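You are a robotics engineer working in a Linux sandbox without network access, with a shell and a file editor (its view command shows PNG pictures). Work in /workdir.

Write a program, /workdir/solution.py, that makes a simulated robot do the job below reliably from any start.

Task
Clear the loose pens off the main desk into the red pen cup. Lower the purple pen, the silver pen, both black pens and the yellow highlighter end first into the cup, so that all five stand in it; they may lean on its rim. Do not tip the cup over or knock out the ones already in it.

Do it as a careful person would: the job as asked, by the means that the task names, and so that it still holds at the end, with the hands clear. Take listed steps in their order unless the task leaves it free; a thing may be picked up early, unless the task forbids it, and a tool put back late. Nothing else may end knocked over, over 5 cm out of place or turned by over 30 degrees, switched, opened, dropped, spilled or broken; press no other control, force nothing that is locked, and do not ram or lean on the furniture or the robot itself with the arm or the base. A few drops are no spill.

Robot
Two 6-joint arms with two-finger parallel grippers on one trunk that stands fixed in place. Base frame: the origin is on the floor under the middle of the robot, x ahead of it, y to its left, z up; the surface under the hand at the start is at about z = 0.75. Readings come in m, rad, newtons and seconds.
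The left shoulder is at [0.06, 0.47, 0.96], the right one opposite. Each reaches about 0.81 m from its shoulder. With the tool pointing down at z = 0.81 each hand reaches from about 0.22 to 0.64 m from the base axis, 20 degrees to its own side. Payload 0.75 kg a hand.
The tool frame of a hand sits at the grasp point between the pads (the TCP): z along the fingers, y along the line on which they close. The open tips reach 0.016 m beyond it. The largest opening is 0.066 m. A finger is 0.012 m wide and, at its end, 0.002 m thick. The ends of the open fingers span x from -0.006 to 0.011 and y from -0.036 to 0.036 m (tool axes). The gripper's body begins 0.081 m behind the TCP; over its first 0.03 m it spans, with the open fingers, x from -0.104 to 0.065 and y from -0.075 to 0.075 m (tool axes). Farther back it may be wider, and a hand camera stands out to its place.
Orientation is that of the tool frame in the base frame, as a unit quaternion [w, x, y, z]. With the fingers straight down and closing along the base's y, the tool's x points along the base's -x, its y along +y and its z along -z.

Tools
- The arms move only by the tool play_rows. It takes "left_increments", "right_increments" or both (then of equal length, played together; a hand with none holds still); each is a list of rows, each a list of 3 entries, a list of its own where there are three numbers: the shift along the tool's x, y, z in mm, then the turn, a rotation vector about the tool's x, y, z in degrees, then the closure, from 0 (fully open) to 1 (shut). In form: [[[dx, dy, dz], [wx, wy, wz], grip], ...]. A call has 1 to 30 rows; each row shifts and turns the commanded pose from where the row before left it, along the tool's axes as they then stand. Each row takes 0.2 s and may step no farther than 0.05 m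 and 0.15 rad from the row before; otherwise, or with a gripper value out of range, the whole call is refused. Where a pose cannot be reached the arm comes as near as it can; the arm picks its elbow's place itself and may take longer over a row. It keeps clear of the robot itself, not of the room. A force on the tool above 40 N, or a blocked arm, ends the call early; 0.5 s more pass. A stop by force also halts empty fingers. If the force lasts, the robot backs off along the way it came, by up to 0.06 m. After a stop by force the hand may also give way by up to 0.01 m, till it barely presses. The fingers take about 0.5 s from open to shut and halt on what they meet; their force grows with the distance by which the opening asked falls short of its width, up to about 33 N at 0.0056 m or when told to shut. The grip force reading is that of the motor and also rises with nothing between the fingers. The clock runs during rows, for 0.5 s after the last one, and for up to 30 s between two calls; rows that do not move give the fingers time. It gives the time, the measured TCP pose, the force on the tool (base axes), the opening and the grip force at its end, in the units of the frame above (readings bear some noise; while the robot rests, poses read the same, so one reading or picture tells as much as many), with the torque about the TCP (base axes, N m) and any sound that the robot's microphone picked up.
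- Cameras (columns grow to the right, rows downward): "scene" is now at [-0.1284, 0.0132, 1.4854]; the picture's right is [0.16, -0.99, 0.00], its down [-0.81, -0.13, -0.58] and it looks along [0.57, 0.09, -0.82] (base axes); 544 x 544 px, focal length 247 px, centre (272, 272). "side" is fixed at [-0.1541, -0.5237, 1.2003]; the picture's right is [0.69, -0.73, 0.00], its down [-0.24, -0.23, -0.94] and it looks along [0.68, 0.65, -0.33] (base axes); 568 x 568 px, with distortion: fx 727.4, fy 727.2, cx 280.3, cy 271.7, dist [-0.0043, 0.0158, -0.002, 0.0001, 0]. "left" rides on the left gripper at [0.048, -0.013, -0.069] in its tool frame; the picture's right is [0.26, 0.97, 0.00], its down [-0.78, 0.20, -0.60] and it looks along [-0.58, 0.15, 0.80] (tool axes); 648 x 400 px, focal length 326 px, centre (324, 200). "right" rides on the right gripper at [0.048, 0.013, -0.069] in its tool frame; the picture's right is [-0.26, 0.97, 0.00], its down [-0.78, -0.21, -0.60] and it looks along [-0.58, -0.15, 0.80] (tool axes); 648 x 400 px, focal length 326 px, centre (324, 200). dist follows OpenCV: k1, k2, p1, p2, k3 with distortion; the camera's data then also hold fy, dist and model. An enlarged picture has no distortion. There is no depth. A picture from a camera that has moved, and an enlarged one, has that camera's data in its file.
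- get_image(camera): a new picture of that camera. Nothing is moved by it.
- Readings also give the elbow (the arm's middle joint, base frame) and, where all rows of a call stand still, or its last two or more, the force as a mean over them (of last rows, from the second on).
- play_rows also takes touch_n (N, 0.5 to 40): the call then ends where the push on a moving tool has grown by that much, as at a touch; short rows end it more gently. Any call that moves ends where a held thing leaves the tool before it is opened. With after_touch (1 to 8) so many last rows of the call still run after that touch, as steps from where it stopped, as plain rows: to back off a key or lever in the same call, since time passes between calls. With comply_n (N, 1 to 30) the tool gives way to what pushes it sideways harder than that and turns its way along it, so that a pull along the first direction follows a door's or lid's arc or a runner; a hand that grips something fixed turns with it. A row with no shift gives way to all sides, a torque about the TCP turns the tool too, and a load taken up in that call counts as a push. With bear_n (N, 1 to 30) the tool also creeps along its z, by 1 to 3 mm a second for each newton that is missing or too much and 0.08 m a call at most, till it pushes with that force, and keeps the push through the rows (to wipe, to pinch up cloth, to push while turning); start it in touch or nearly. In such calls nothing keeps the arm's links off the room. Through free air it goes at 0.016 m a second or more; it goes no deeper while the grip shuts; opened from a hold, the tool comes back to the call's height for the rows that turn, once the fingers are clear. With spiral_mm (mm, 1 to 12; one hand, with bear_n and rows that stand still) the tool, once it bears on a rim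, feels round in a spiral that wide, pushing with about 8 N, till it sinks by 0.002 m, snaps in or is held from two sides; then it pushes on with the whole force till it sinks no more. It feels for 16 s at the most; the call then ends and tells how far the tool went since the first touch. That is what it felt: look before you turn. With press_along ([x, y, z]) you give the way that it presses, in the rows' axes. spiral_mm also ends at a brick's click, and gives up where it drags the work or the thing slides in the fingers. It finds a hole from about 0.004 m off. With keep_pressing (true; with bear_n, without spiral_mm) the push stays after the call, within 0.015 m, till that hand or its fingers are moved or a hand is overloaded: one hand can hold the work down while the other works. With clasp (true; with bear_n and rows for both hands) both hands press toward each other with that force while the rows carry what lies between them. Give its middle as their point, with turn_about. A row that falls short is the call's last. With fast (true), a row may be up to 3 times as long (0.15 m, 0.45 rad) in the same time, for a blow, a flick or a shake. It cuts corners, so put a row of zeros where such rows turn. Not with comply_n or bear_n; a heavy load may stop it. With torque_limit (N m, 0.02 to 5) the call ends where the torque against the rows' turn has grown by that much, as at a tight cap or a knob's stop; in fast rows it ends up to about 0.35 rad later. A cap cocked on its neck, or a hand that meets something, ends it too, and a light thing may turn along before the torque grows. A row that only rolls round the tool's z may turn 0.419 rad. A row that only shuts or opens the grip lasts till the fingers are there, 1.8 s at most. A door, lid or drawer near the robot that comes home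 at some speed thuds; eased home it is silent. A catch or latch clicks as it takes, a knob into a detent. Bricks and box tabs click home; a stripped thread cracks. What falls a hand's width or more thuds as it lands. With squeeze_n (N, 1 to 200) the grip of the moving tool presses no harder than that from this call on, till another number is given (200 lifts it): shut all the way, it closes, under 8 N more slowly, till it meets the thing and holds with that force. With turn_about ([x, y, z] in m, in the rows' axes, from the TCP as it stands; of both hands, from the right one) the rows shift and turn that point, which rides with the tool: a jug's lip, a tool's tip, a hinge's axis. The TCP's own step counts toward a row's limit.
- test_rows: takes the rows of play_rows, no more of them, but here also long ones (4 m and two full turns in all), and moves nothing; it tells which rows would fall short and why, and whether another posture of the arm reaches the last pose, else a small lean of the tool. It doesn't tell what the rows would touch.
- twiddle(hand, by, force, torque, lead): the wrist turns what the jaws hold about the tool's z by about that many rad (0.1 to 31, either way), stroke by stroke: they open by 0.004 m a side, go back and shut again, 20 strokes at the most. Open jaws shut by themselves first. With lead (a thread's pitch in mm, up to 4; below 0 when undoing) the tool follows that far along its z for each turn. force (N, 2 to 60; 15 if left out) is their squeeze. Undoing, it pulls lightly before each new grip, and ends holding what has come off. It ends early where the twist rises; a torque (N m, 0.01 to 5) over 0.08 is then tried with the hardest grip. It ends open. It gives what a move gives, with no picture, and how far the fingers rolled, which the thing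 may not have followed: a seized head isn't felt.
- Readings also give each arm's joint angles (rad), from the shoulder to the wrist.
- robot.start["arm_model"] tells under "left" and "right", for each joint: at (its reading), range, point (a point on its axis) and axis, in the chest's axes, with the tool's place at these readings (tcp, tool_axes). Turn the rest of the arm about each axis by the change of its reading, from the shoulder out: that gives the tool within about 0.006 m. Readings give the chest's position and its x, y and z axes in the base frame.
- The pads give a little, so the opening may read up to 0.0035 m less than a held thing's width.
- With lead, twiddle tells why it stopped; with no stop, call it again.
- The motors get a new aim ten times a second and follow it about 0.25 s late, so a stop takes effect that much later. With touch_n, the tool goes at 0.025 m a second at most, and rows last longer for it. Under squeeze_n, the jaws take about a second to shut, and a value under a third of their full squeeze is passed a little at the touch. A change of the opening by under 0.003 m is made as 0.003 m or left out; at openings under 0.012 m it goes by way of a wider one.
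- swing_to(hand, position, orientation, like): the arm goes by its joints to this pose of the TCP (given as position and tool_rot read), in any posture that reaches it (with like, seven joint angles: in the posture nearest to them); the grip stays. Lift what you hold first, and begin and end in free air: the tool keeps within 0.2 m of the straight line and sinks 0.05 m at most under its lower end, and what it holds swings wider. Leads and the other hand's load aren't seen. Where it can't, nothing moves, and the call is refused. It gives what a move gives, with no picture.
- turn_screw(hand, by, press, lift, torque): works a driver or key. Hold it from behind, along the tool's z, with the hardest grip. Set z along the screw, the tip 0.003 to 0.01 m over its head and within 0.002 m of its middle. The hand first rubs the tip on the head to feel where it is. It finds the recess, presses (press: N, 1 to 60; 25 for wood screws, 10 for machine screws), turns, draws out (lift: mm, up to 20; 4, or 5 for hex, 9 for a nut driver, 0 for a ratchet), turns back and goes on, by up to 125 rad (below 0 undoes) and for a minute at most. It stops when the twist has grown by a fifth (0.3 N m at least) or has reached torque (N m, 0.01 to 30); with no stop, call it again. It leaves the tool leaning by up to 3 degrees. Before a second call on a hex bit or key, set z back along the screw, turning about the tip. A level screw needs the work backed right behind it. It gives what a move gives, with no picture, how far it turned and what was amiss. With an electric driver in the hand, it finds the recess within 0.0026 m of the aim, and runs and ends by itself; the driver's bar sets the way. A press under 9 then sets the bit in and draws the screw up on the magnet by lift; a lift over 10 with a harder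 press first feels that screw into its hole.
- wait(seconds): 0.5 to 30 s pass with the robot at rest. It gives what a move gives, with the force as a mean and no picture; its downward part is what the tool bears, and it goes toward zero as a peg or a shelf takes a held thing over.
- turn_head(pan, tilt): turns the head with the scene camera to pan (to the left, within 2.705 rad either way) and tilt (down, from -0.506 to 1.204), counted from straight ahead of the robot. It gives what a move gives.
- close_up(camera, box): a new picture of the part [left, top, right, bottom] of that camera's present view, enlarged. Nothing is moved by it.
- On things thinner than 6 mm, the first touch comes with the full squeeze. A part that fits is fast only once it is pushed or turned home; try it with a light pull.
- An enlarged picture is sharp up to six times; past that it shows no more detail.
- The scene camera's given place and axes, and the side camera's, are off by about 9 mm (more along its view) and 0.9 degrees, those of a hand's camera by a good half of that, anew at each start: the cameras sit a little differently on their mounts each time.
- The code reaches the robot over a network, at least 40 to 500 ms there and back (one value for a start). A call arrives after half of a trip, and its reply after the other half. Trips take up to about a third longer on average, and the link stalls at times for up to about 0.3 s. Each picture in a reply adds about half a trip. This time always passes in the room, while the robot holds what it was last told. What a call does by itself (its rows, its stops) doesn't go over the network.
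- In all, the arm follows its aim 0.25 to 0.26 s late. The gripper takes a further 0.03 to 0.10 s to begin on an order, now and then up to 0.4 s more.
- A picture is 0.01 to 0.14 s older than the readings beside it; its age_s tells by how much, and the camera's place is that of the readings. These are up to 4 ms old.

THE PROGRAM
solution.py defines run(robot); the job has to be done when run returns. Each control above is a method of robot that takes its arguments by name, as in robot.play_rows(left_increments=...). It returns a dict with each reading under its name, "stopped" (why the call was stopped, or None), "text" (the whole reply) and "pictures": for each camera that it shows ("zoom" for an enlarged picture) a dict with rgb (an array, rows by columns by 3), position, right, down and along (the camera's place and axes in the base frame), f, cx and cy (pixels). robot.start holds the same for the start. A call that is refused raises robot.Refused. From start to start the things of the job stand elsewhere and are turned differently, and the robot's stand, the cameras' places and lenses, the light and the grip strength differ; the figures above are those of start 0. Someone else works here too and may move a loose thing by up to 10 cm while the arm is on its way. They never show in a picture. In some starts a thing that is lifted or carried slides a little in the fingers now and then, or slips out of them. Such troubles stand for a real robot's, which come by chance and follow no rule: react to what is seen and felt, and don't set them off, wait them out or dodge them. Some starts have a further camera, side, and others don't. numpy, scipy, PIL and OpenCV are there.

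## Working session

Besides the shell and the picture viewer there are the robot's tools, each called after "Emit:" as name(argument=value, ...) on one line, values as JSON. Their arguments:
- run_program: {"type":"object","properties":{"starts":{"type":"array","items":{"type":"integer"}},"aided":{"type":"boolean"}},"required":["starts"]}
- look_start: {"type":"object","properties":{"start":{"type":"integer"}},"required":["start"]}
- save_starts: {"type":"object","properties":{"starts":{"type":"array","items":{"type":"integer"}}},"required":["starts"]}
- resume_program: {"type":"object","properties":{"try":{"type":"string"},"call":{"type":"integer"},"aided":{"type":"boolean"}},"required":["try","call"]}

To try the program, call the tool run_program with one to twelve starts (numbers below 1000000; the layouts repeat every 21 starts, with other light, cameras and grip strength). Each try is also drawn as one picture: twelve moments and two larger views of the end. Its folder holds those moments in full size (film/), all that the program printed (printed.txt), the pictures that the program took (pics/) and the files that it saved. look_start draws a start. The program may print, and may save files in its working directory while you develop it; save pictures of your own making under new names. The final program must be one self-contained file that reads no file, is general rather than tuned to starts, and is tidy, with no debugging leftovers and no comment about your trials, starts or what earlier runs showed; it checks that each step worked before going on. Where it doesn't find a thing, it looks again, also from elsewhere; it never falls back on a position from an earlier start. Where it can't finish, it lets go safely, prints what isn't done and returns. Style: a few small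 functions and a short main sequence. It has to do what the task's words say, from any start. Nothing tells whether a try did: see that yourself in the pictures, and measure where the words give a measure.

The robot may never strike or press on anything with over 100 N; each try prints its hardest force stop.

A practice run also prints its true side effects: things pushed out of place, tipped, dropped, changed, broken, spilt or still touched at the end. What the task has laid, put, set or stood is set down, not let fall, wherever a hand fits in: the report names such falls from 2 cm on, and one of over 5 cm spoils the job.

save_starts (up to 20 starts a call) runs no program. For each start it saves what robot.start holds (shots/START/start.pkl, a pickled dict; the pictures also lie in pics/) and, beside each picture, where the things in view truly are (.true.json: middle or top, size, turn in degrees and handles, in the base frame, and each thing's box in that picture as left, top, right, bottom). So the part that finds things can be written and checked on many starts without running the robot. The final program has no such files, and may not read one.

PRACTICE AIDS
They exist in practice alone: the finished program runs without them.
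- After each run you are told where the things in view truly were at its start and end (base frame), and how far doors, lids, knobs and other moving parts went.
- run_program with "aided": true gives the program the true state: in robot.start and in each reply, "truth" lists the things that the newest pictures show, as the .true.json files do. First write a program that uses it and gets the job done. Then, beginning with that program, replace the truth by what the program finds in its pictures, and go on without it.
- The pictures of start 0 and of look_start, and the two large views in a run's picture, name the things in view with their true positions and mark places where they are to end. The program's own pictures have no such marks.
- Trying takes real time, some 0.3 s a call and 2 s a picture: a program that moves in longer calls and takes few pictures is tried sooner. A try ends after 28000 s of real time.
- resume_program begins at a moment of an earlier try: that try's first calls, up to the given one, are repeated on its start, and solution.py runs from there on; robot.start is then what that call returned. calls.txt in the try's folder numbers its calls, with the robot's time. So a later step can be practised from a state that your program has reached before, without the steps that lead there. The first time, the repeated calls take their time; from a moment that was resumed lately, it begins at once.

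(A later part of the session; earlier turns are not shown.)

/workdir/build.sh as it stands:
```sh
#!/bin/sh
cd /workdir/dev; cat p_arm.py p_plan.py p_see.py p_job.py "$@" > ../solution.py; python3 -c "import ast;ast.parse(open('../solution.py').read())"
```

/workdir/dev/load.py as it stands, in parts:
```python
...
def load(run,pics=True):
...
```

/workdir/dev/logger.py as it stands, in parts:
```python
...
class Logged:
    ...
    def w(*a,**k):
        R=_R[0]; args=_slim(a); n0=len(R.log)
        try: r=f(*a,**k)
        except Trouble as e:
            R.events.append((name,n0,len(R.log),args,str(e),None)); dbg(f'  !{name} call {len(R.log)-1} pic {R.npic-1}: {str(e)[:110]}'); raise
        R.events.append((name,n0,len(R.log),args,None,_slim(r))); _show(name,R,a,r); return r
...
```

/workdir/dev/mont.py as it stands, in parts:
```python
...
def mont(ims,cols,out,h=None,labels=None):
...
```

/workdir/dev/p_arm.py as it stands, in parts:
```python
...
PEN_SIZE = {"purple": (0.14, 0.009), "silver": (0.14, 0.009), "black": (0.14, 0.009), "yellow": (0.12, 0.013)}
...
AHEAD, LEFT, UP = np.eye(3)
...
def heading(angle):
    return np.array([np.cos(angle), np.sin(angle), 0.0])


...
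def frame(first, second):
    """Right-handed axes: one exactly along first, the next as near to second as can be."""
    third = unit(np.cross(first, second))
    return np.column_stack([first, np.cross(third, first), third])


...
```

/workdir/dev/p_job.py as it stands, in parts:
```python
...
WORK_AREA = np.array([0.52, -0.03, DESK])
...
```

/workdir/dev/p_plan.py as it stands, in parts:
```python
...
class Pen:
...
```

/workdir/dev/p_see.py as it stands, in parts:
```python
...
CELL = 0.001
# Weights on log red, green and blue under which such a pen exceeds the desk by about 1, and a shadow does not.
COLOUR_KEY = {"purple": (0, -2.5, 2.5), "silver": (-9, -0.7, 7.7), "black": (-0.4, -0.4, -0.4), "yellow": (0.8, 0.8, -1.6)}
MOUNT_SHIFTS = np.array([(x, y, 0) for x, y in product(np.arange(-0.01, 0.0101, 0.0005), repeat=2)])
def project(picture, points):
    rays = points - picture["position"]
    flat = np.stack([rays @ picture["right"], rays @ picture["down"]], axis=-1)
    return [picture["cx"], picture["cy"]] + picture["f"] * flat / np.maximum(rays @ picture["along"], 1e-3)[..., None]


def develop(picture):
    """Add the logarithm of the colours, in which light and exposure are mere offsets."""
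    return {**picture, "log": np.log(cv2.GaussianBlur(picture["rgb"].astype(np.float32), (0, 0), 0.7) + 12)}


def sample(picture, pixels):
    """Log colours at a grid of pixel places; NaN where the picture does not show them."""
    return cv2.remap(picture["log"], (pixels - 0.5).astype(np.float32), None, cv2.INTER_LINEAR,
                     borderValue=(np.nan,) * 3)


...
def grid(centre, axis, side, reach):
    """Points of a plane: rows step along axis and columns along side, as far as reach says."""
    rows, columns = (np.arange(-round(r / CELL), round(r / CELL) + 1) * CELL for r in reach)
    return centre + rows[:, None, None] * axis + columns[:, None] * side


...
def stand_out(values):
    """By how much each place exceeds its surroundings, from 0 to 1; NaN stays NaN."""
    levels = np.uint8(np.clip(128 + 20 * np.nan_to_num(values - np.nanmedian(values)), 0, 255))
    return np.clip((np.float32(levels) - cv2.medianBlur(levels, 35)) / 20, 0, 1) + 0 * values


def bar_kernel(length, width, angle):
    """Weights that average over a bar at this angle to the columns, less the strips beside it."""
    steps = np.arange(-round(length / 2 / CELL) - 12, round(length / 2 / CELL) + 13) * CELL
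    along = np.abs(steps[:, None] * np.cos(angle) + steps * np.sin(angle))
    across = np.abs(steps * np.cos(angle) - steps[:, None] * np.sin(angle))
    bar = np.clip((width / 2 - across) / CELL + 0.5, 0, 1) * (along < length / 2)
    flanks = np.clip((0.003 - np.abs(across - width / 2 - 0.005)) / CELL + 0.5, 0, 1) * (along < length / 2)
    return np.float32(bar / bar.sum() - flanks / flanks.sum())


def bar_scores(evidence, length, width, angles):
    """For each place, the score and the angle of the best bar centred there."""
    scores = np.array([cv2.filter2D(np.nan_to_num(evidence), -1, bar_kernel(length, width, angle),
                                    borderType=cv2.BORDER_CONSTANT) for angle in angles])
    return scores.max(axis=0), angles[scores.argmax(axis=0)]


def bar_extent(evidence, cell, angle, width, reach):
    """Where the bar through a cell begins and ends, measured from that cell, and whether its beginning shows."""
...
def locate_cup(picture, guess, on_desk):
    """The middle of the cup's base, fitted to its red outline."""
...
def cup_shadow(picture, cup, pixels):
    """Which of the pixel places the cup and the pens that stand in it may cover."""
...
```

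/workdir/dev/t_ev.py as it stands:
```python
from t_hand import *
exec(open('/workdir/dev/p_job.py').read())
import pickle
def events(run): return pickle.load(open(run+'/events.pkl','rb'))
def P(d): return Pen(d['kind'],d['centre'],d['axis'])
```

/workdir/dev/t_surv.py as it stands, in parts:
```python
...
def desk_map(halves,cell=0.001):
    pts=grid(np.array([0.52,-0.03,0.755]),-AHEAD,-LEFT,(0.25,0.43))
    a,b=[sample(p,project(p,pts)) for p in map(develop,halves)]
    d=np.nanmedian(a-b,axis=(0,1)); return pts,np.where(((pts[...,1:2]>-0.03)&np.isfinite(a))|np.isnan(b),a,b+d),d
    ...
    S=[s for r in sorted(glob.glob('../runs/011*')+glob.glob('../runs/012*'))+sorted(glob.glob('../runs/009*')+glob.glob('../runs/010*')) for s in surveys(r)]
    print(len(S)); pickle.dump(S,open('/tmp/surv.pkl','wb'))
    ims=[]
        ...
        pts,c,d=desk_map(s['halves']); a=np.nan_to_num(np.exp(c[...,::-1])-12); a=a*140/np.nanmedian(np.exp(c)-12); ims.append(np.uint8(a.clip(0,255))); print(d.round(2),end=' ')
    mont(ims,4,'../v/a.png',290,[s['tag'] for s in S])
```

View /workdir/v/a.png

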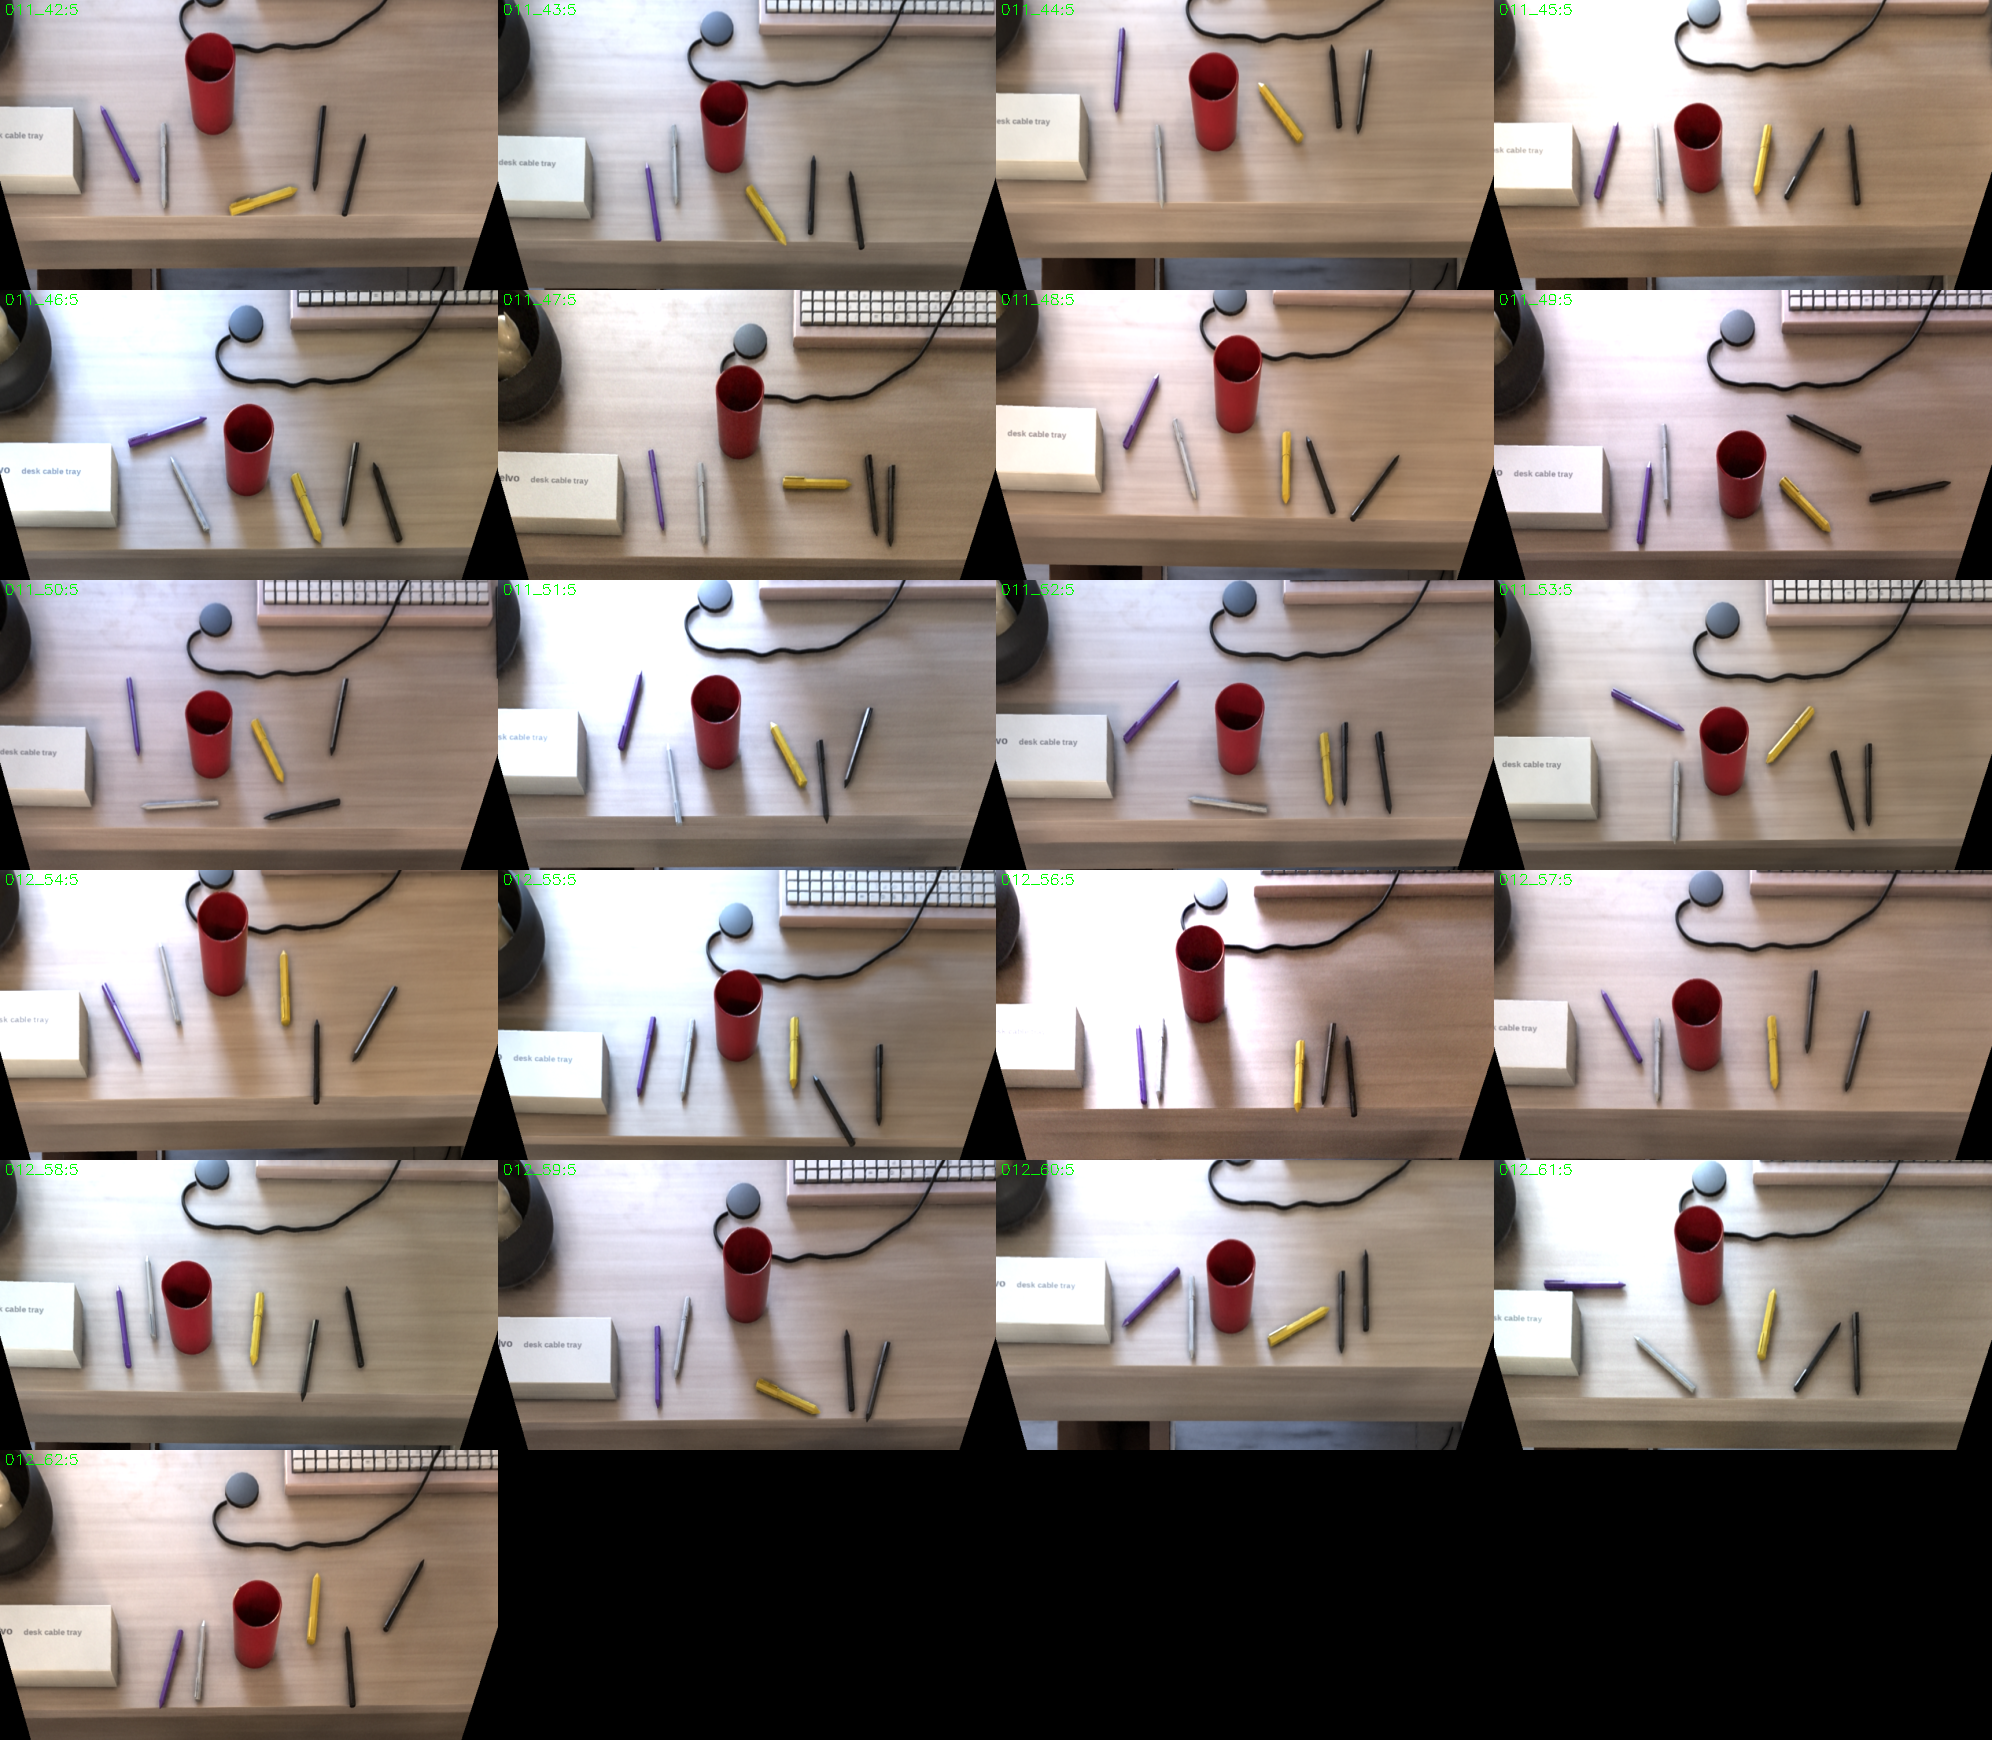

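```bash
cd /workdir/dev; cat > t_s2.py <<'E'
from t_surv import *
S=pickle.load(open('/tmp/surv.pkl','rb'))
ims=[]
for s in [S[i] for i in (0,2,3,4,7,9,14,19)]:
    pts,c,d=desk_map(s['halves']); c=np.nan_to_num(c-np.nanmedian(c,axis=(0,1)))
    sm=cv2.GaussianBlur(c,(0,0),2)
    g=sm[...,1]-0.5*sm[...,0]-0.5*sm[...,2]
    lv=np.uint8((128+100*c.mean(2)).clip(0,255)); m=np.float32(cv2.medianBlur(lv,31))/100
    e=cv2.morphologyEx(m,cv2.MORPH_GRADIENT,np.ones((5,5)))
    ims+=[np.repeat(np.uint8(x.clip(0,255))[...,None],3,2) for x in(128+g*3000,128+(sm[...,2]-sm[...,0])*600,e*1200)]
mont(ims,6,'../v/a.png',190)
E
python3 t_s2.py
```

```text
(no output)
```

View /workdir/v/a.png

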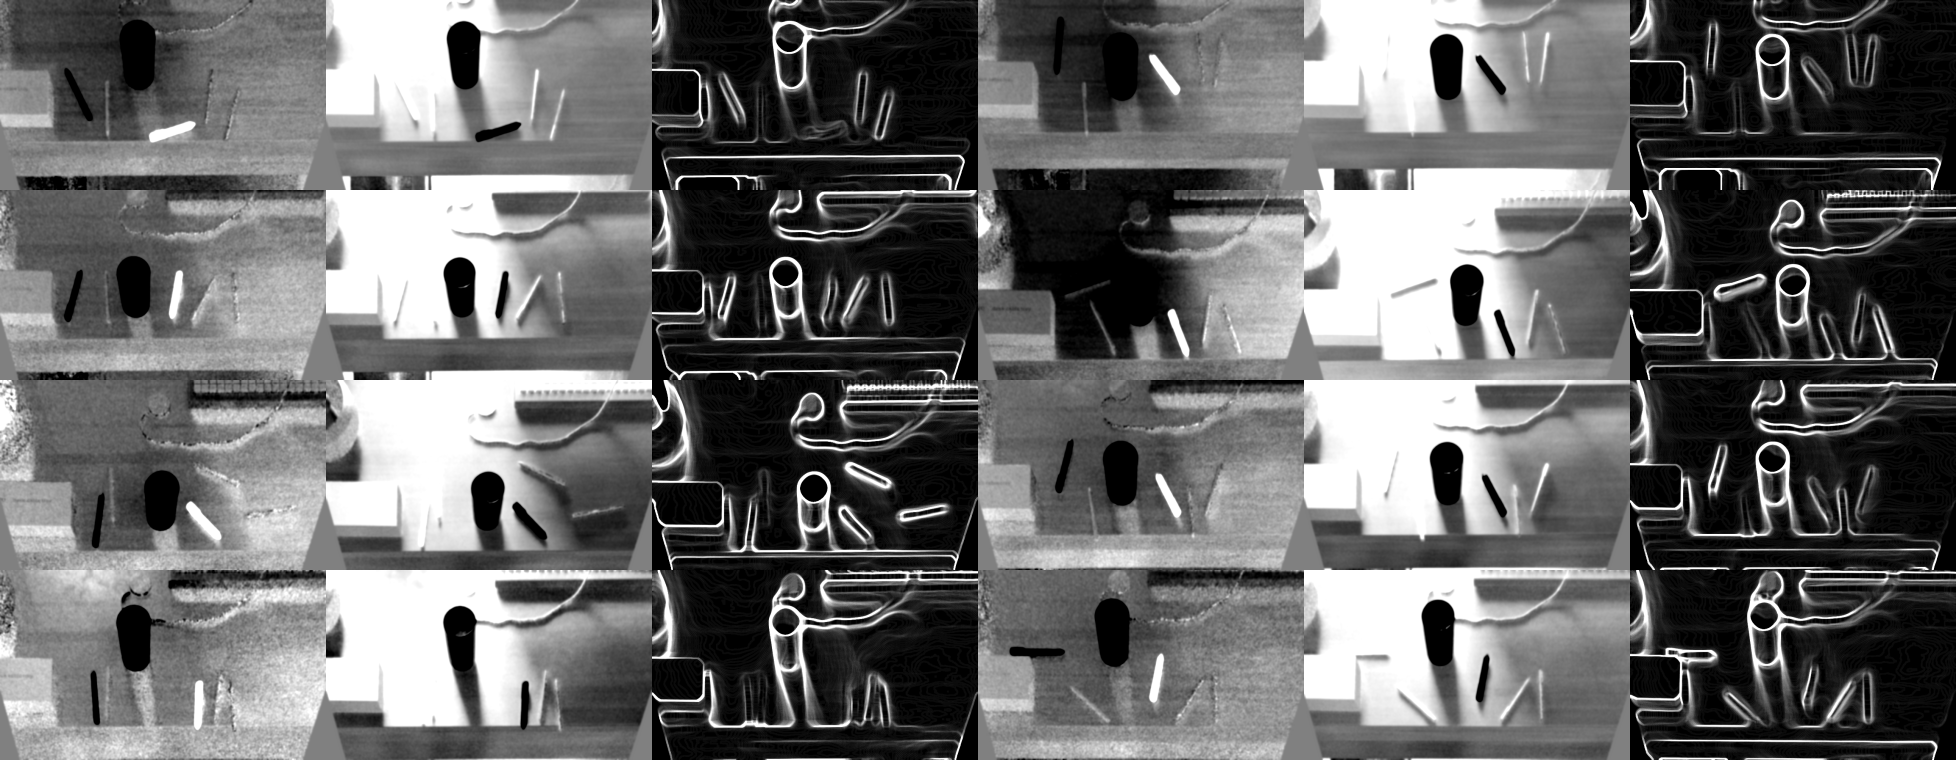

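```bash
cd /workdir/dev; cat > t_s2.py <<'E'
from t_surv import *
S=pickle.load(open('/tmp/surv.pkl','rb'))
def off_tint(c):
    smooth=cv2.blur(np.nan_to_num(c,nan=0),(5,5))[::5,::5].reshape(-1,3)
    smooth=smooth[np.abs(smooth-np.median(smooth,axis=0)).max(axis=1)<0.6]
    A=np.c_[smooth[:,[0,2]],np.ones(len(smooth))]; w=np.array([0.6,0.4,0.]); r=smooth[:,1]-A@w; w[2]=np.median(r)
    for lim in(0.03,0.02,0.012,0.012):
        m=np.abs(smooth[:,1]-A@w)<lim; w=np.linalg.lstsq(A[m],smooth[m,1],rcond=None)[0]
    return c[...,1]-c[...,[0,2]]@w[:2]-w[2],w
ims=[]
for s in S[:21]:
    pts,c,d=desk_map(s['halves']); r,w=off_tint(c); print(w.round(2),end='')
    ims.append(np.repeat(np.uint8(np.nan_to_num(100+cv2.GaussianBlur(r,(0,0),1.2)*3500).clip(0,255))[...,None],3,2))
mont(ims,5,'../v/a.png',230)
E
python3 t_s2.py
```

```text
[0.58 0.41 0.03][0.59 0.4  0.02][0.59 0.4  0.05][0.57 0.42 0.02][ 0.69  0.32 -0.07][0.58 0.41 0.02][ 0.63  0.37 -0.02][ 0.61  0.39 -0.05][0.58 0.4  0.03][0.58 0.4  0.04][0.55 0.43 0.04][ 0.61  0.38 -0.  ][ 0.64  0.36 -0.02][ 0.58  0.43 -0.04][ 0.61  0.38 -0.06][ 0.61  0.39 -0.03][ 0.62  0.38 -0.  ][0.58 0.41 0.01][0.6  0.39 0.  ][0.56 0.43 0.05][ 0.61  0.39 -0.02]
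```

View /workdir/v/a.png

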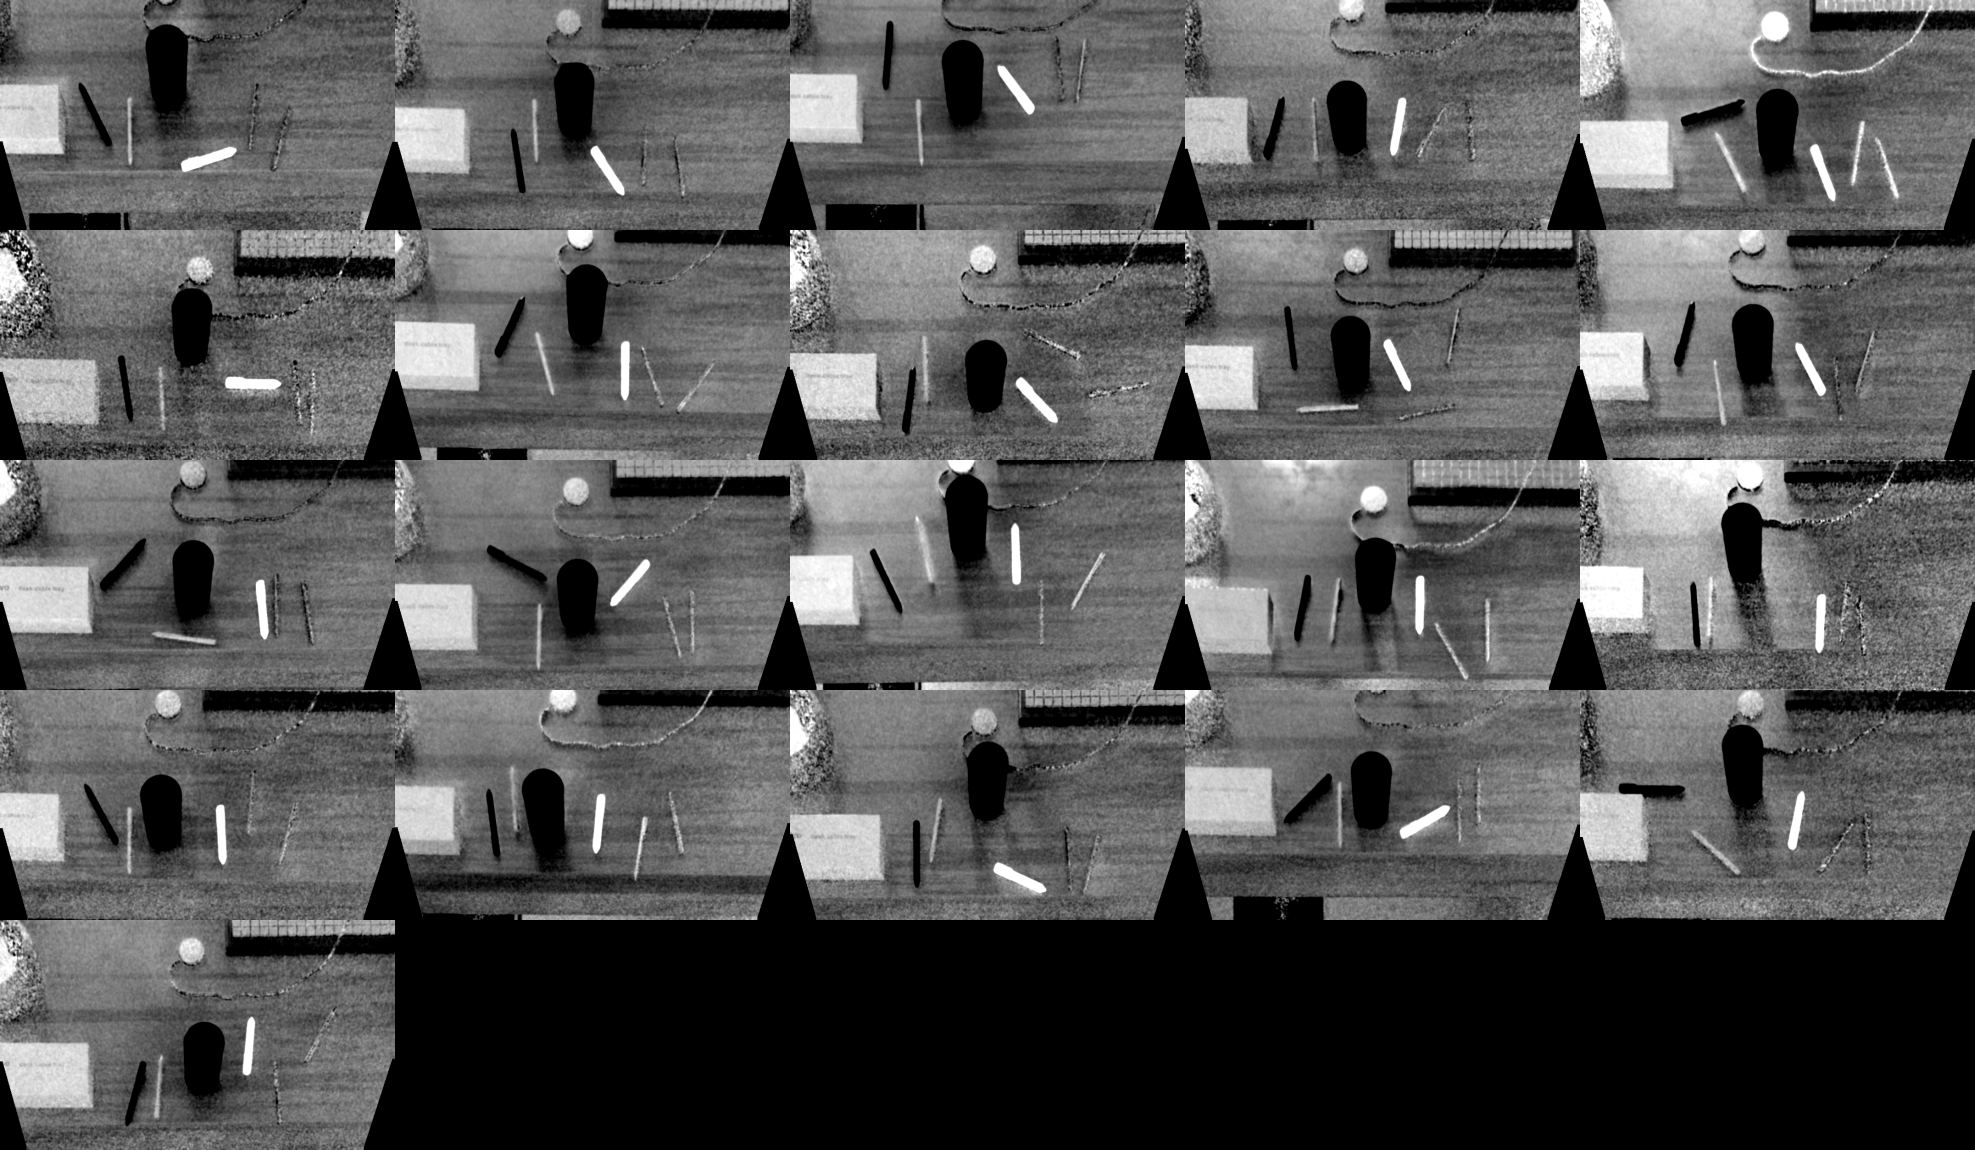

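```bash
cd /workdir/dev; cp p_see.py p_see_old.py; python3 - <<'E'
s=open('p_see.py').read()
s=s.replace('''COLOUR_KEY = {"purple": (0, -2.5, 2.5), "silver": (-9, -0.7, 7.7), "black": (-0.4, -0.4, -0.4), "yellow": (0.8, 0.8, -1.6)}''',
'''COLOUR_KEY = {"purple": (2.4, -5, 2.6), "silver": (-24, 40, -16), "black": (-0.4, -0.4, -0.4), "yellow": (0.3, 1.3, -1.6)}''')
s=s.replace('''def bar_kernel(length, width, angle):
    """Weights that average over a bar at this angle to the columns, less the strips beside it."""
    steps = np.arange(-round(length / 2 / CELL) - 12, round(length / 2 / CELL) + 13) * CELL
    along = np.abs(steps[:, None] * np.cos(angle) + steps * np.sin(angle))
    across = np.abs(steps * np.cos(angle) - steps[:, None] * np.sin(angle))
    bar = np.clip((width / 2 - across) / CELL + 0.5, 0, 1) * (along < length / 2)
    flanks = np.clip((0.003 - np.abs(across - width / 2 - 0.005)) / CELL + 0.5, 0, 1) * (along < length / 2)
    return np.float32(bar / bar.sum() - flanks / flanks.sum())


def bar_scores(evidence, length, width, angles):
    """For each place, the score and the angle of the best bar centred there."""
    scores = np.array([cv2.filter2D(np.nan_to_num(evidence), -1, bar_kernel(length, width, angle),
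                                    borderType=cv2.BORDER_CONSTANT) for angle in angles])
    return scores.max(axis=0), angles[scores.argmax(axis=0)]
''','''def bar_kernel(length, width, angle):
    """Weights that average over a bar at this angle to the columns, less the strips beside it."""
    steps = np.arange(-round(length / 2 / CELL) - 12, round(length / 2 / CELL) + 13) * CELL
    along = np.abs(steps[:, None] * np.cos(angle) + steps * np.sin(angle))
    across = np.abs(steps * np.cos(angle) - steps[:, None] * np.sin(angle))
    bar = np.clip((width / 2 - across) / CELL + 0.5, 0, 1) * (along < length / 2)
    flanks = np.clip((0.003 - np.abs(across - width / 2 - 0.005)) / CELL + 0.5, 0, 1) * (along < length / 2)
    return np.float32(bar / bar.sum() - flanks / flanks.sum())


def bar_scores(evidence, length, width, angles):
    """For each place, the score and the angle of the best bar centred there."""
    scores = np.array([cv2.filter2D(np.nan_to_num(evidence), -1, bar_kernel(length, width, angle),
                                    borderType=cv2.BORDER_CONSTANT) for angle in angles])
    return scores.max(axis=0), angles[scores.argmax(axis=0)]
''')
open('p_see.py','w').write(s)
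E
cat > t_s3.py <<'E'
from t_surv import *
S=pickle.load(open('/tmp/surv.pkl','rb'))
G=grid(np.array([0.52,-0.03,0.755]),AHEAD,LEFT,(0.25,0.43))
def dmap(pictures,cup):
    merged=np.nan
    for picture in pictures:
        pixels=project(picture,G); colours=sample(picture,pixels); colours[cup_shadow(picture,cup,pixels)]=np.nan
        merged=np.where(np.isnan(merged),colours,merged)
    return merged
def find(colours):
    out=[]
    for kind in("yellow","purple","black","black","silver"):
        length,width=PEN_SIZE[kind]
        ev=stand_out(colours@np.float32(COLOUR_KEY[kind]))
        scores,angles=bar_scores(ev,length,width,np.radians(np.arange(0,180,4)))
        cell=np.unravel_index(scores.argmax(),scores.shape); pen=Pen(kind,G[cell],heading(angles[cell]))
        a,b,_=bar_extent(ev,cell,angles[cell],width,0.12)
        out.append((pen,scores[cell],a,b))
        if scores[cell]>0.3:
            d=(G-pen.centre)@frame(pen.axis,UP); colours[(np.abs(d[...,0])<length/2+0.008)&(np.abs(d[...,2])<width/2+0.004)]=np.nan
    return out
if __name__=='__main__':
  for s in S[:21]+S[21::6]:
    t0=time.time(); cup=locate_cup(develop(s['cup']),WORK_AREA,True); T=s['truth']; tc=[t for t in T if t['name']=='pen cup'][0]['centre']
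    loose=[np.array(t['centre'])+(cup-tc)*[1,1,0] for t in T if t['name'] in('pen','highlighter') and t['centre'][2]<0.77]
    r=find(dmap([develop(p) for p in s['halves']],cup))
    print(s['tag'],len(loose),' | '.join(f"{p.kind[0]} {sc:.2f} {a*1e3:.0f},{b*1e3:.0f} e{min([np.linalg.norm((p.centre-l)[:2]) for l in loose]+[0.999])*1e3:.0f}" for p,sc,a,b in r),f'{time.time()-t0:.1f}s')
E
python3 t_s3.py
```

```text
011_42:5 5 y 0.61 -63,60 e6 | p 0.88 -72,75 e9 | b 0.80 -76,70 e9 | b 0.69 -75,74 e5 | s 0.79 -76,71 e1 4.5s
011_43:5 5 y 0.75 -61,59 e6 | p 0.92 -70,65 e3 | b 0.85 -66,70 e8 | b 0.73 -69,67 e5 | s 0.68 -69,69 e2 4.5s
011_44:5 5 y 0.56 -61,61 e5 | p 0.96 -72,74 e2 | b 0.84 -70,74 e7 | b 0.67 -82,81 e106 | s 0.77 -75,69 e2 4.3s
011_45:5 5 y 0.76 -62,60 e3 | p 0.89 -66,69 e6 | b 0.74 -70,68 e5 | b 0.64 -70,72 e3 | s 0.33 -70,70 e5 4.4s
011_46:5 5 y 0.85 -64,62 e2 | p 0.87 -73,69 e5 | b 0.75 -120,118 e313 | b 0.69 -73,72 e5 | s 0.70 -72,70 e5 4.5s
011_47:5 5 y 0.52 -60,59 e3 | p 0.94 -71,69 e3 | b 0.73 -120,120 e294 | b 0.67 -84,88 e146 | s 0.54 -70,67 e4 4.5s
011_48:5 5 y 0.93 -64,61 e4 | p 0.88 -69,69 e1 | b 0.87 -71,65 e6 | b 0.74 -69,70 e8 | s 0.74 -73,70 e4 4.6s
011_49:5 5 y 0.53 -63,61 e2 | p 0.94 -69,70 e6 | b 0.73 -120,120 e237 | b 0.70 -72,72 e4 | s 0.52 -74,70 e3 4.6s
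011_50:5 5 y 0.85 -60,58 e4 | p 0.88 -66,69 e9 | b 0.73 -66,68 e3 | b 0.66 -84,69 e125 | s 0.81 -70,66 e2 4.5s
011_51:5 5 y 0.76 -60,59 e7 | p 0.87 -69,70 e6 | b 0.74 -74,70 e4 | b 0.63 -81,68 e175 | s 0.62 -73,72 e5 4.7s
011_52:5 5 y 0.88 -64,62 e5 | p 0.81 -70,70 e4 | b 0.83 -73,71 e2 | b 0.68 -79,75 e193 | s 0.83 -70,69 e3 4.7s
011_53:5 5 y 0.85 -61,62 e4 | p 0.82 -70,72 e4 | b 0.82 -71,71 e2 | b 0.69 -73,70 e4 | s 0.75 -73,70 e1 4.6s
012_54:5 5 y 0.85 -63,62 e8 | p 0.86 -76,71 e8 | b 0.88 -70,75 e13 | b 0.69 -85,74 e102 | s 0.52 -71,69 e11 4.7s
012_55:5 5 y 0.82 -63,61 e2 | p 0.94 -71,69 e1 | b 0.78 -70,63 e3 | b 0.69 -73,67 e12 | s 0.72 -68,69 e3 4.4s
012_56:5 5 y 0.79 -62,62 e6 | p 0.94 -68,69 e6 | b 0.73 -70,69 e2 | b 0.65 -81,86 e212 | s 0.42 -62,81 e11 4.4s
012_57:5 5 y 0.90 -64,62 e3 | p 0.96 -72,70 e3 | b 0.68 -84,89 e120 | b 0.59 -72,45 e157 | s 0.76 -75,71 e1 4.4s
012_58:5 5 y 0.85 -62,64 e3 | p 0.96 -71,71 e5 | b 0.85 -70,72 e10 | b 0.70 -84,118 e179 | s 0.72 -71,70 e4 4.5s
012_59:5 5 y 0.50 -61,61 e1 | p 0.97 -73,69 e3 | b 0.89 -70,71 e3 | b 0.75 -120,114 e328 | s 0.68 -71,71 e2 4.5s
012_60:5 5 y 0.58 -61,60 e2 | p 0.89 -70,69 e2 | b 0.79 -70,70 e6 | b 0.66 -83,78 e173 | s 0.68 -73,70 e2 4.4s
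012_61:5 5 y 0.77 -64,60 e6 | p 0.80 -70,70 e3 | b 0.67 -72,70 e7 | b 0.64 -82,92 e151 | s 0.69 -71,70 e3 4.5s
012_62:5 5 y 0.87 -62,61 e3 | p 0.95 -70,72 e3 | b 0.88 -71,68 e1 | b 0.68 -72,70 e3 | s 0.66 -68,70 e1 4.5s
009_2:5 5 y 0.66 -58,57 e7 | p 0.89 -70,69 e8 | b 0.81 -67,67 e13 | b 0.68 -73,69 e104 | s 0.75 -69,68 e4 4.4s
009_2:137 5 y 0.66 -58,57 e7 | p 0.90 -68,69 e8 | b 0.81 -67,67 e13 | b 0.68 -73,69 e104 | s 0.74 -69,68 e4 4.4s
009_4:107 5 y 0.89 -64,60 e2 | p 0.82 -73,69 e5 | b 0.84 -72,71 e4 | b 0.65 -120,120 e308 | s 0.75 -70,73 e5 4.5s
009_7:47 5 y 0.52 -63,61 e3 | p 0.91 -68,68 e9 | b 0.70 -72,70 e3 | b 0.66 -82,83 e82 | s 0.68 -74,71 e2 4.3s
009_9:5 5 y 0.78 -61,57 e3 | p 0.89 -72,69 e5 | b 0.80 -73,70 e2 | b 0.66 -81,76 e176 | s 0.74 -71,72 e4 4.4s
009_9:141 4 y 0.78 -61,57 e4 | p 0.06 107,120 e174 | b 0.80 -73,70 e1 | b 0.66 -80,76 e176 | s 0.74 -72,70 e3 4.4s
010_16:148 4 y 0.86 -62,66 e6 | p 0.07 -73,103 e288 | b 0.82 -73,73 e6 | b 0.68 -85,94 e185 | s 0.47 -76,72 e3 4.5s
010_2:77 4 y 0.66 -58,57 e7 | p 0.05 -120,66 e239 | b 0.81 -67,67 e13 | b 0.68 -73,69 e104 | s 0.78 -69,69 e2 4.6s
010_4:5 5 y 0.88 -64,60 e2 | p 0.85 -72,70 e4 | b 0.82 -72,71 e4 | b 0.64 -76,67 e178 | s 0.75 -73,71 e3 4.6s
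010_4:235 3 y 0.88 -64,60 e3 | p 0.05 -120,87 e306 | b 0.82 -72,70 e4 | b 0.66 -81,67 e180 | s 0.55 -71,70 e2 4.5s
010_6:171 3 y 0.93 -64,61 e4 | p 0.08 -69,65 e5 | b 0.87 -70,71 e6 | b 0.76 -72,70 e5 | s 0.23 -69,63 e253 4.4s
010_7:85 4 y 0.53 -62,61 e3 | p 0.04 -69,109 e310 | b 0.70 -72,70 e3 | b 0.66 -81,84 e82 | s 0.66 -73,70 e1 4.5s
010_9:34 5 y 0.78 -61,57 e4 | p 0.92 -71,68 e7 | b 0.80 -74,69 e3 | b 0.67 -81,75 e176 | s 0.71 -72,72 e4 4.7s
```

```bash
cd /workdir/dev; cat > t_s3.py <<'E'
from t_surv import *
S=pickle.load(open('/tmp/surv.pkl','rb'))
G=grid(np.array([0.52,-0.03,0.755]),AHEAD,LEFT,(0.25,0.43))
def dmap(pictures,cup):
    merged=np.nan
    for picture in pictures:
        pixels=project(picture,G); colours=sample(picture,pixels); colours[cup_shadow(picture,cup,pixels)]=np.nan
        merged=np.where(np.isnan(merged),colours,merged)
    return merged
def runs_on(evidence,angles,reach):
    near=cv2.dilate(cv2.blur(np.nan_to_num(evidence,nan=0.6),(5,5)),cv2.getStructuringElement(cv2.MORPH_ELLIPSE,(27,27)))
    offset=np.array([np.cos(angles),np.sin(angles)])*reach/CELL
    return np.minimum(*[ndimage.map_coordinates(near,np.indices(near.shape)+s*offset,order=0,cval=1) for s in(1,-1)])
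def find(colours):
    out=[]
    for kind in("yellow","purple","black","black","black","silver","silver"):
        length,width=PEN_SIZE[kind]
        ev=stand_out(cv2.GaussianBlur(colours@np.float32(COLOUR_KEY[kind]),(5,5),0))
        scores,angles=bar_scores(ev,length,width,np.radians(np.arange(0,180,4)))
        scores=scores*(1-runs_on(ev,angles,length/2+0.024)**2)
        cell=np.unravel_index(scores.argmax(),scores.shape); pen=Pen(kind,G[cell],heading(angles[cell]))
        a,b,_=bar_extent(ev,cell,angles[cell],width,0.12)
        out.append((pen,scores[cell],a,b))
        if scores[cell]>0.28:
            d=(G-pen.centre)@frame(pen.axis,UP); colours[(np.abs(d[...,0])<length/2+0.008)&(np.abs(d[...,2])<width/2+0.003)]=np.nan
    return out
if __name__=='__main__':
  for s in S[:21]+S[23::6]:
    t0=time.time(); cup=locate_cup(develop(s['cup']),WORK_AREA,True); T=s['truth']; tc=[t for t in T if t['name']=='pen cup'][0]['centre']
    loose=[np.array(t['centre'])+(cup-tc)*[1,1,0] for t in T if t['name'] in('pen','highlighter') and t['centre'][2]<0.77]
    r=find(dmap([develop(p) for p in s['halves']],cup)); E=lambda p:min([np.linalg.norm((p.centre-l)[:2]) for l in loose]+[0.999])*1e3
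    print(s['tag'],len(loose),' | '.join(f"{p.kind[0]} {sc:.2f} "+(f"e{E(p):.0f}" if E(p)<25 else f"FP{p.centre[:2].round(2)}" if sc>0.2 else "-") for p,sc,a,b in r))
E
python3 t_s3.py
```

```text
011_42:5 5 y 0.61 e6 | p 0.88 e8 | b 0.79 e9 | b 0.70 e6 | b 0.66 FP[ 0.72 -0.21] | s 0.78 e2 | s 0.21 FP[ 0.69 -0.11]
011_43:5 5 y 0.71 e6 | p 0.92 e3 | b 0.82 e8 | b 0.72 e5 | b 0.57 FP[ 0.66 -0.21] | s 0.65 e6 | s 0.17 -
011_44:5 5 y 0.56 e5 | p 0.95 e2 | b 0.83 e6 | b 0.60 FP[ 0.71 -0.13] | b 0.55 e7 | s 0.75 e2 | s 0.29 FP[0.3  0.12]
011_45:5 5 y 0.74 e5 | p 0.88 e6 | b 0.72 e6 | b 0.61 e4 | b 0.56 FP[ 0.66 -0.11] | s 0.32 e9 | s 0.22 FP[ 0.71 -0.22]
011_46:5 5 y 0.81 e2 | p 0.87 e5 | b 0.73 FP[ 0.74 -0.19] | b 0.64 e5 | b 0.64 FP[ 0.65 -0.27] | s 0.69 e8 | s 0.55 e5
011_47:5 5 y 0.52 e3 | p 0.95 e3 | b 0.69 FP[ 0.71 -0.2 ] | b 0.63 e5 | b 0.60 FP[ 0.58 -0.17] | s 0.54 e7 | s 0.37 e3
011_48:5 5 y 0.91 e3 | p 0.87 e1 | b 0.85 e8 | b 0.74 e8 | b 0.63 FP[ 0.66 -0.14] | s 0.72 e4 | s 0.18 -
011_49:5 5 y 0.52 e2 | p 0.92 e6 | b 0.71 FP[ 0.74 -0.18] | b 0.69 e5 | b 0.60 FP[ 0.6  -0.05] | s 0.51 e3 | s 0.43 e3
011_50:5 5 y 0.81 e4 | p 0.88 e9 | b 0.70 e3 | b 0.55 FP[ 0.61 -0.12] | b 0.53 e11 | s 0.81 e6 | s 0.19 -
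011_51:5 5 y 0.73 e7 | p 0.86 e6 | b 0.72 e4 | b 0.56 FP[ 0.68 -0.22] | b 0.54 e9 | s 0.60 e6 | s 0.16 -
011_52:5 5 y 0.85 e5 | p 0.81 e5 | b 0.81 e2 | b 0.65 e3 | b 0.62 FP[ 0.68 -0.26] | s 0.79 e3 | s 0.22 FP[ 0.72 -0.32]
011_53:5 5 y 0.82 e4 | p 0.82 e5 | b 0.79 e2 | b 0.67 e3 | b 0.62 FP[ 0.64 -0.24] | s 0.73 e1 | s 0.23 FP[ 0.7 -0.3]
012_54:5 5 y 0.81 e8 | p 0.87 e8 | b 0.86 e13 | b 0.65 FP[ 0.71 -0.23] | b 0.63 e15 | s 0.37 e7 | s 0.15 -
012_55:5 5 y 0.79 e2 | p 0.93 e0 | b 0.74 e7 | b 0.67 e12 | b 0.65 FP[ 0.71 -0.17] | s 0.70 e3 | s 0.33 FP[ 0.7  -0.33]
012_56:5 5 y 0.77 e6 | p 0.94 e6 | b 0.70 e2 | b 0.63 e11 | b 0.56 FP[ 0.64 -0.12] | s 0.28 e7 | s 0.28 e7
012_57:5 5 y 0.87 e3 | p 0.95 e3 | b 0.61 FP[ 0.64 -0.11] | b 0.58 e6 | b 0.52 e8 | s 0.72 e7 | s 0.22 FP[ 0.71 -0.26]
012_58:5 5 y 0.82 e3 | p 0.95 e5 | b 0.83 e10 | b 0.66 e6 | b 0.64 FP[ 0.65 -0.11] | s 0.35 e3 | s 0.28 FP[ 0.76 -0.28]
012_59:5 5 y 0.48 e1 | p 0.96 e3 | b 0.87 e3 | b 0.73 FP[ 0.73 -0.19] | b 0.59 FP[ 0.63 -0.26] | s 0.66 e2 | s 0.31 e3
012_60:5 5 y 0.58 e2 | p 0.87 e2 | b 0.76 e7 | b 0.60 FP[ 0.73 -0.26] | b 0.60 e1 | s 0.64 e6 | s 0.20 e20
012_61:5 5 y 0.73 e6 | p 0.80 e3 | b 0.65 e7 | b 0.59 e3 | b 0.56 FP[ 0.64 -0.11] | s 0.68 e3 | s 0.29 FP[ 0.67 -0.21]
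012_62:5 5 y 0.84 e3 | p 0.94 e3 | b 0.86 e1 | b 0.70 e3 | b 0.61 FP[ 0.64 -0.26] | s 0.65 e3 | s 0.25 FP[ 0.7  -0.32]
009_2:45 5 y 0.63 e7 | p 0.89 e8 | b 0.79 e13 | b 0.64 FP[ 0.66 -0.12] | b 0.49 FP[ 0.69 -0.22] | s 0.73 e4 | s 0.66 e7
009_4:5 5 y 0.85 e3 | p 0.84 e4 | b 0.80 e4 | b 0.66 FP[ 0.73 -0.17] | b 0.59 e5 | s 0.74 e7 | s 0.35 FP[ 0.64 -0.26]
009_4:166 5 y 0.85 e2 | p 0.80 e3 | b 0.80 e4 | b 0.66 FP[ 0.73 -0.17] | b 0.59 FP[ 0.63 -0.25] | s 0.74 e5 | s 0.46 e2
009_7:87 5 y 0.51 e3 | p 0.86 e8 | b 0.67 e3 | b 0.63 FP[ 0.74 -0.17] | b 0.59 FP[ 0.6  -0.16] | s 0.55 e2 | s 0.35 e3
009_9:46 5 y 0.74 e4 | p 0.90 e5 | b 0.78 e2 | b 0.63 FP[ 0.68 -0.22] | b 0.55 e5 | s 0.74 e3 | s 0.18 -
010_16:5 5 y 0.83 e6 | p 0.97 e5 | b 0.78 e5 | b 0.63 FP[ 0.7  -0.21] | b 0.63 e6 | s 0.41 e5 | s 0.20 FP[ 0.66 -0.11]
010_16:192 4 y 0.83 e5 | p 0.06 - | b 0.79 e6 | b 0.63 FP[ 0.7  -0.21] | b 0.62 e6 | s 0.46 e2 | s 0.17 -
010_2:110 4 y 0.64 e7 | p 0.04 - | b 0.79 e14 | b 0.64 FP[ 0.66 -0.12] | b 0.49 FP[ 0.69 -0.22] | s 0.76 e2 | s 0.70 e5
010_4:86 4 y 0.85 e2 | p 0.05 - | b 0.78 e4 | b 0.63 FP[ 0.73 -0.17] | b 0.59 FP[ 0.63 -0.25] | s 0.76 e4 | s 0.54 e2
010_6:5 5 y 0.89 e4 | p 0.87 e4 | b 0.84 e5 | b 0.76 e5 | b 0.61 FP[ 0.69 -0.27] | s 0.57 e3 | s 0.13 -
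010_6:232 3 y 0.90 e4 | p 0.07 e5 | b 0.84 e6 | b 0.76 e6 | b 0.61 FP[ 0.69 -0.27] | s 0.15 - | s 0.15 -
010_7:161 2 y 0.51 e4 | p 0.04 - | b 0.64 FP[ 0.74 -0.17] | b 0.63 FP[ 0.6  -0.04] | b 0.57 FP[ 0.64 -0.25] | s 0.32 e7 | s 0.20 -
010_9:110 4 y 0.74 e4 | p 0.04 - | b 0.79 e2 | b 0.63 FP[ 0.67 -0.22] | b 0.55 e4 | s 0.68 e4 | s 0.22 FP[ 0.64 -0.13]
```

```bash
cd /workdir/dev; cat > t_s4.py <<'E'
from t_s3 import *
ims=[]
for s in [S[i] for i in(2,4,5,15)]:
    cup=locate_cup(develop(s['cup']),WORK_AREA,True); c=dmap([develop(p) for p in s['halves']],cup)
    ev=stand_out(c@np.float32(COLOUR_KEY['black']))
    ims+=[np.repeat(np.uint8(np.nan_to_num(ev*255,nan=80))[::-1,::-1,None],3,2)[:,300:],np.uint8(np.nan_to_num(np.exp(c-np.nanmedian(c)+5)).clip(0,255))[::-1,::-1,::-1][:,300:]]
mont(ims,4,'../v/a.png',420)
E
python3 t_s4.py
```

```text
(no output)
```

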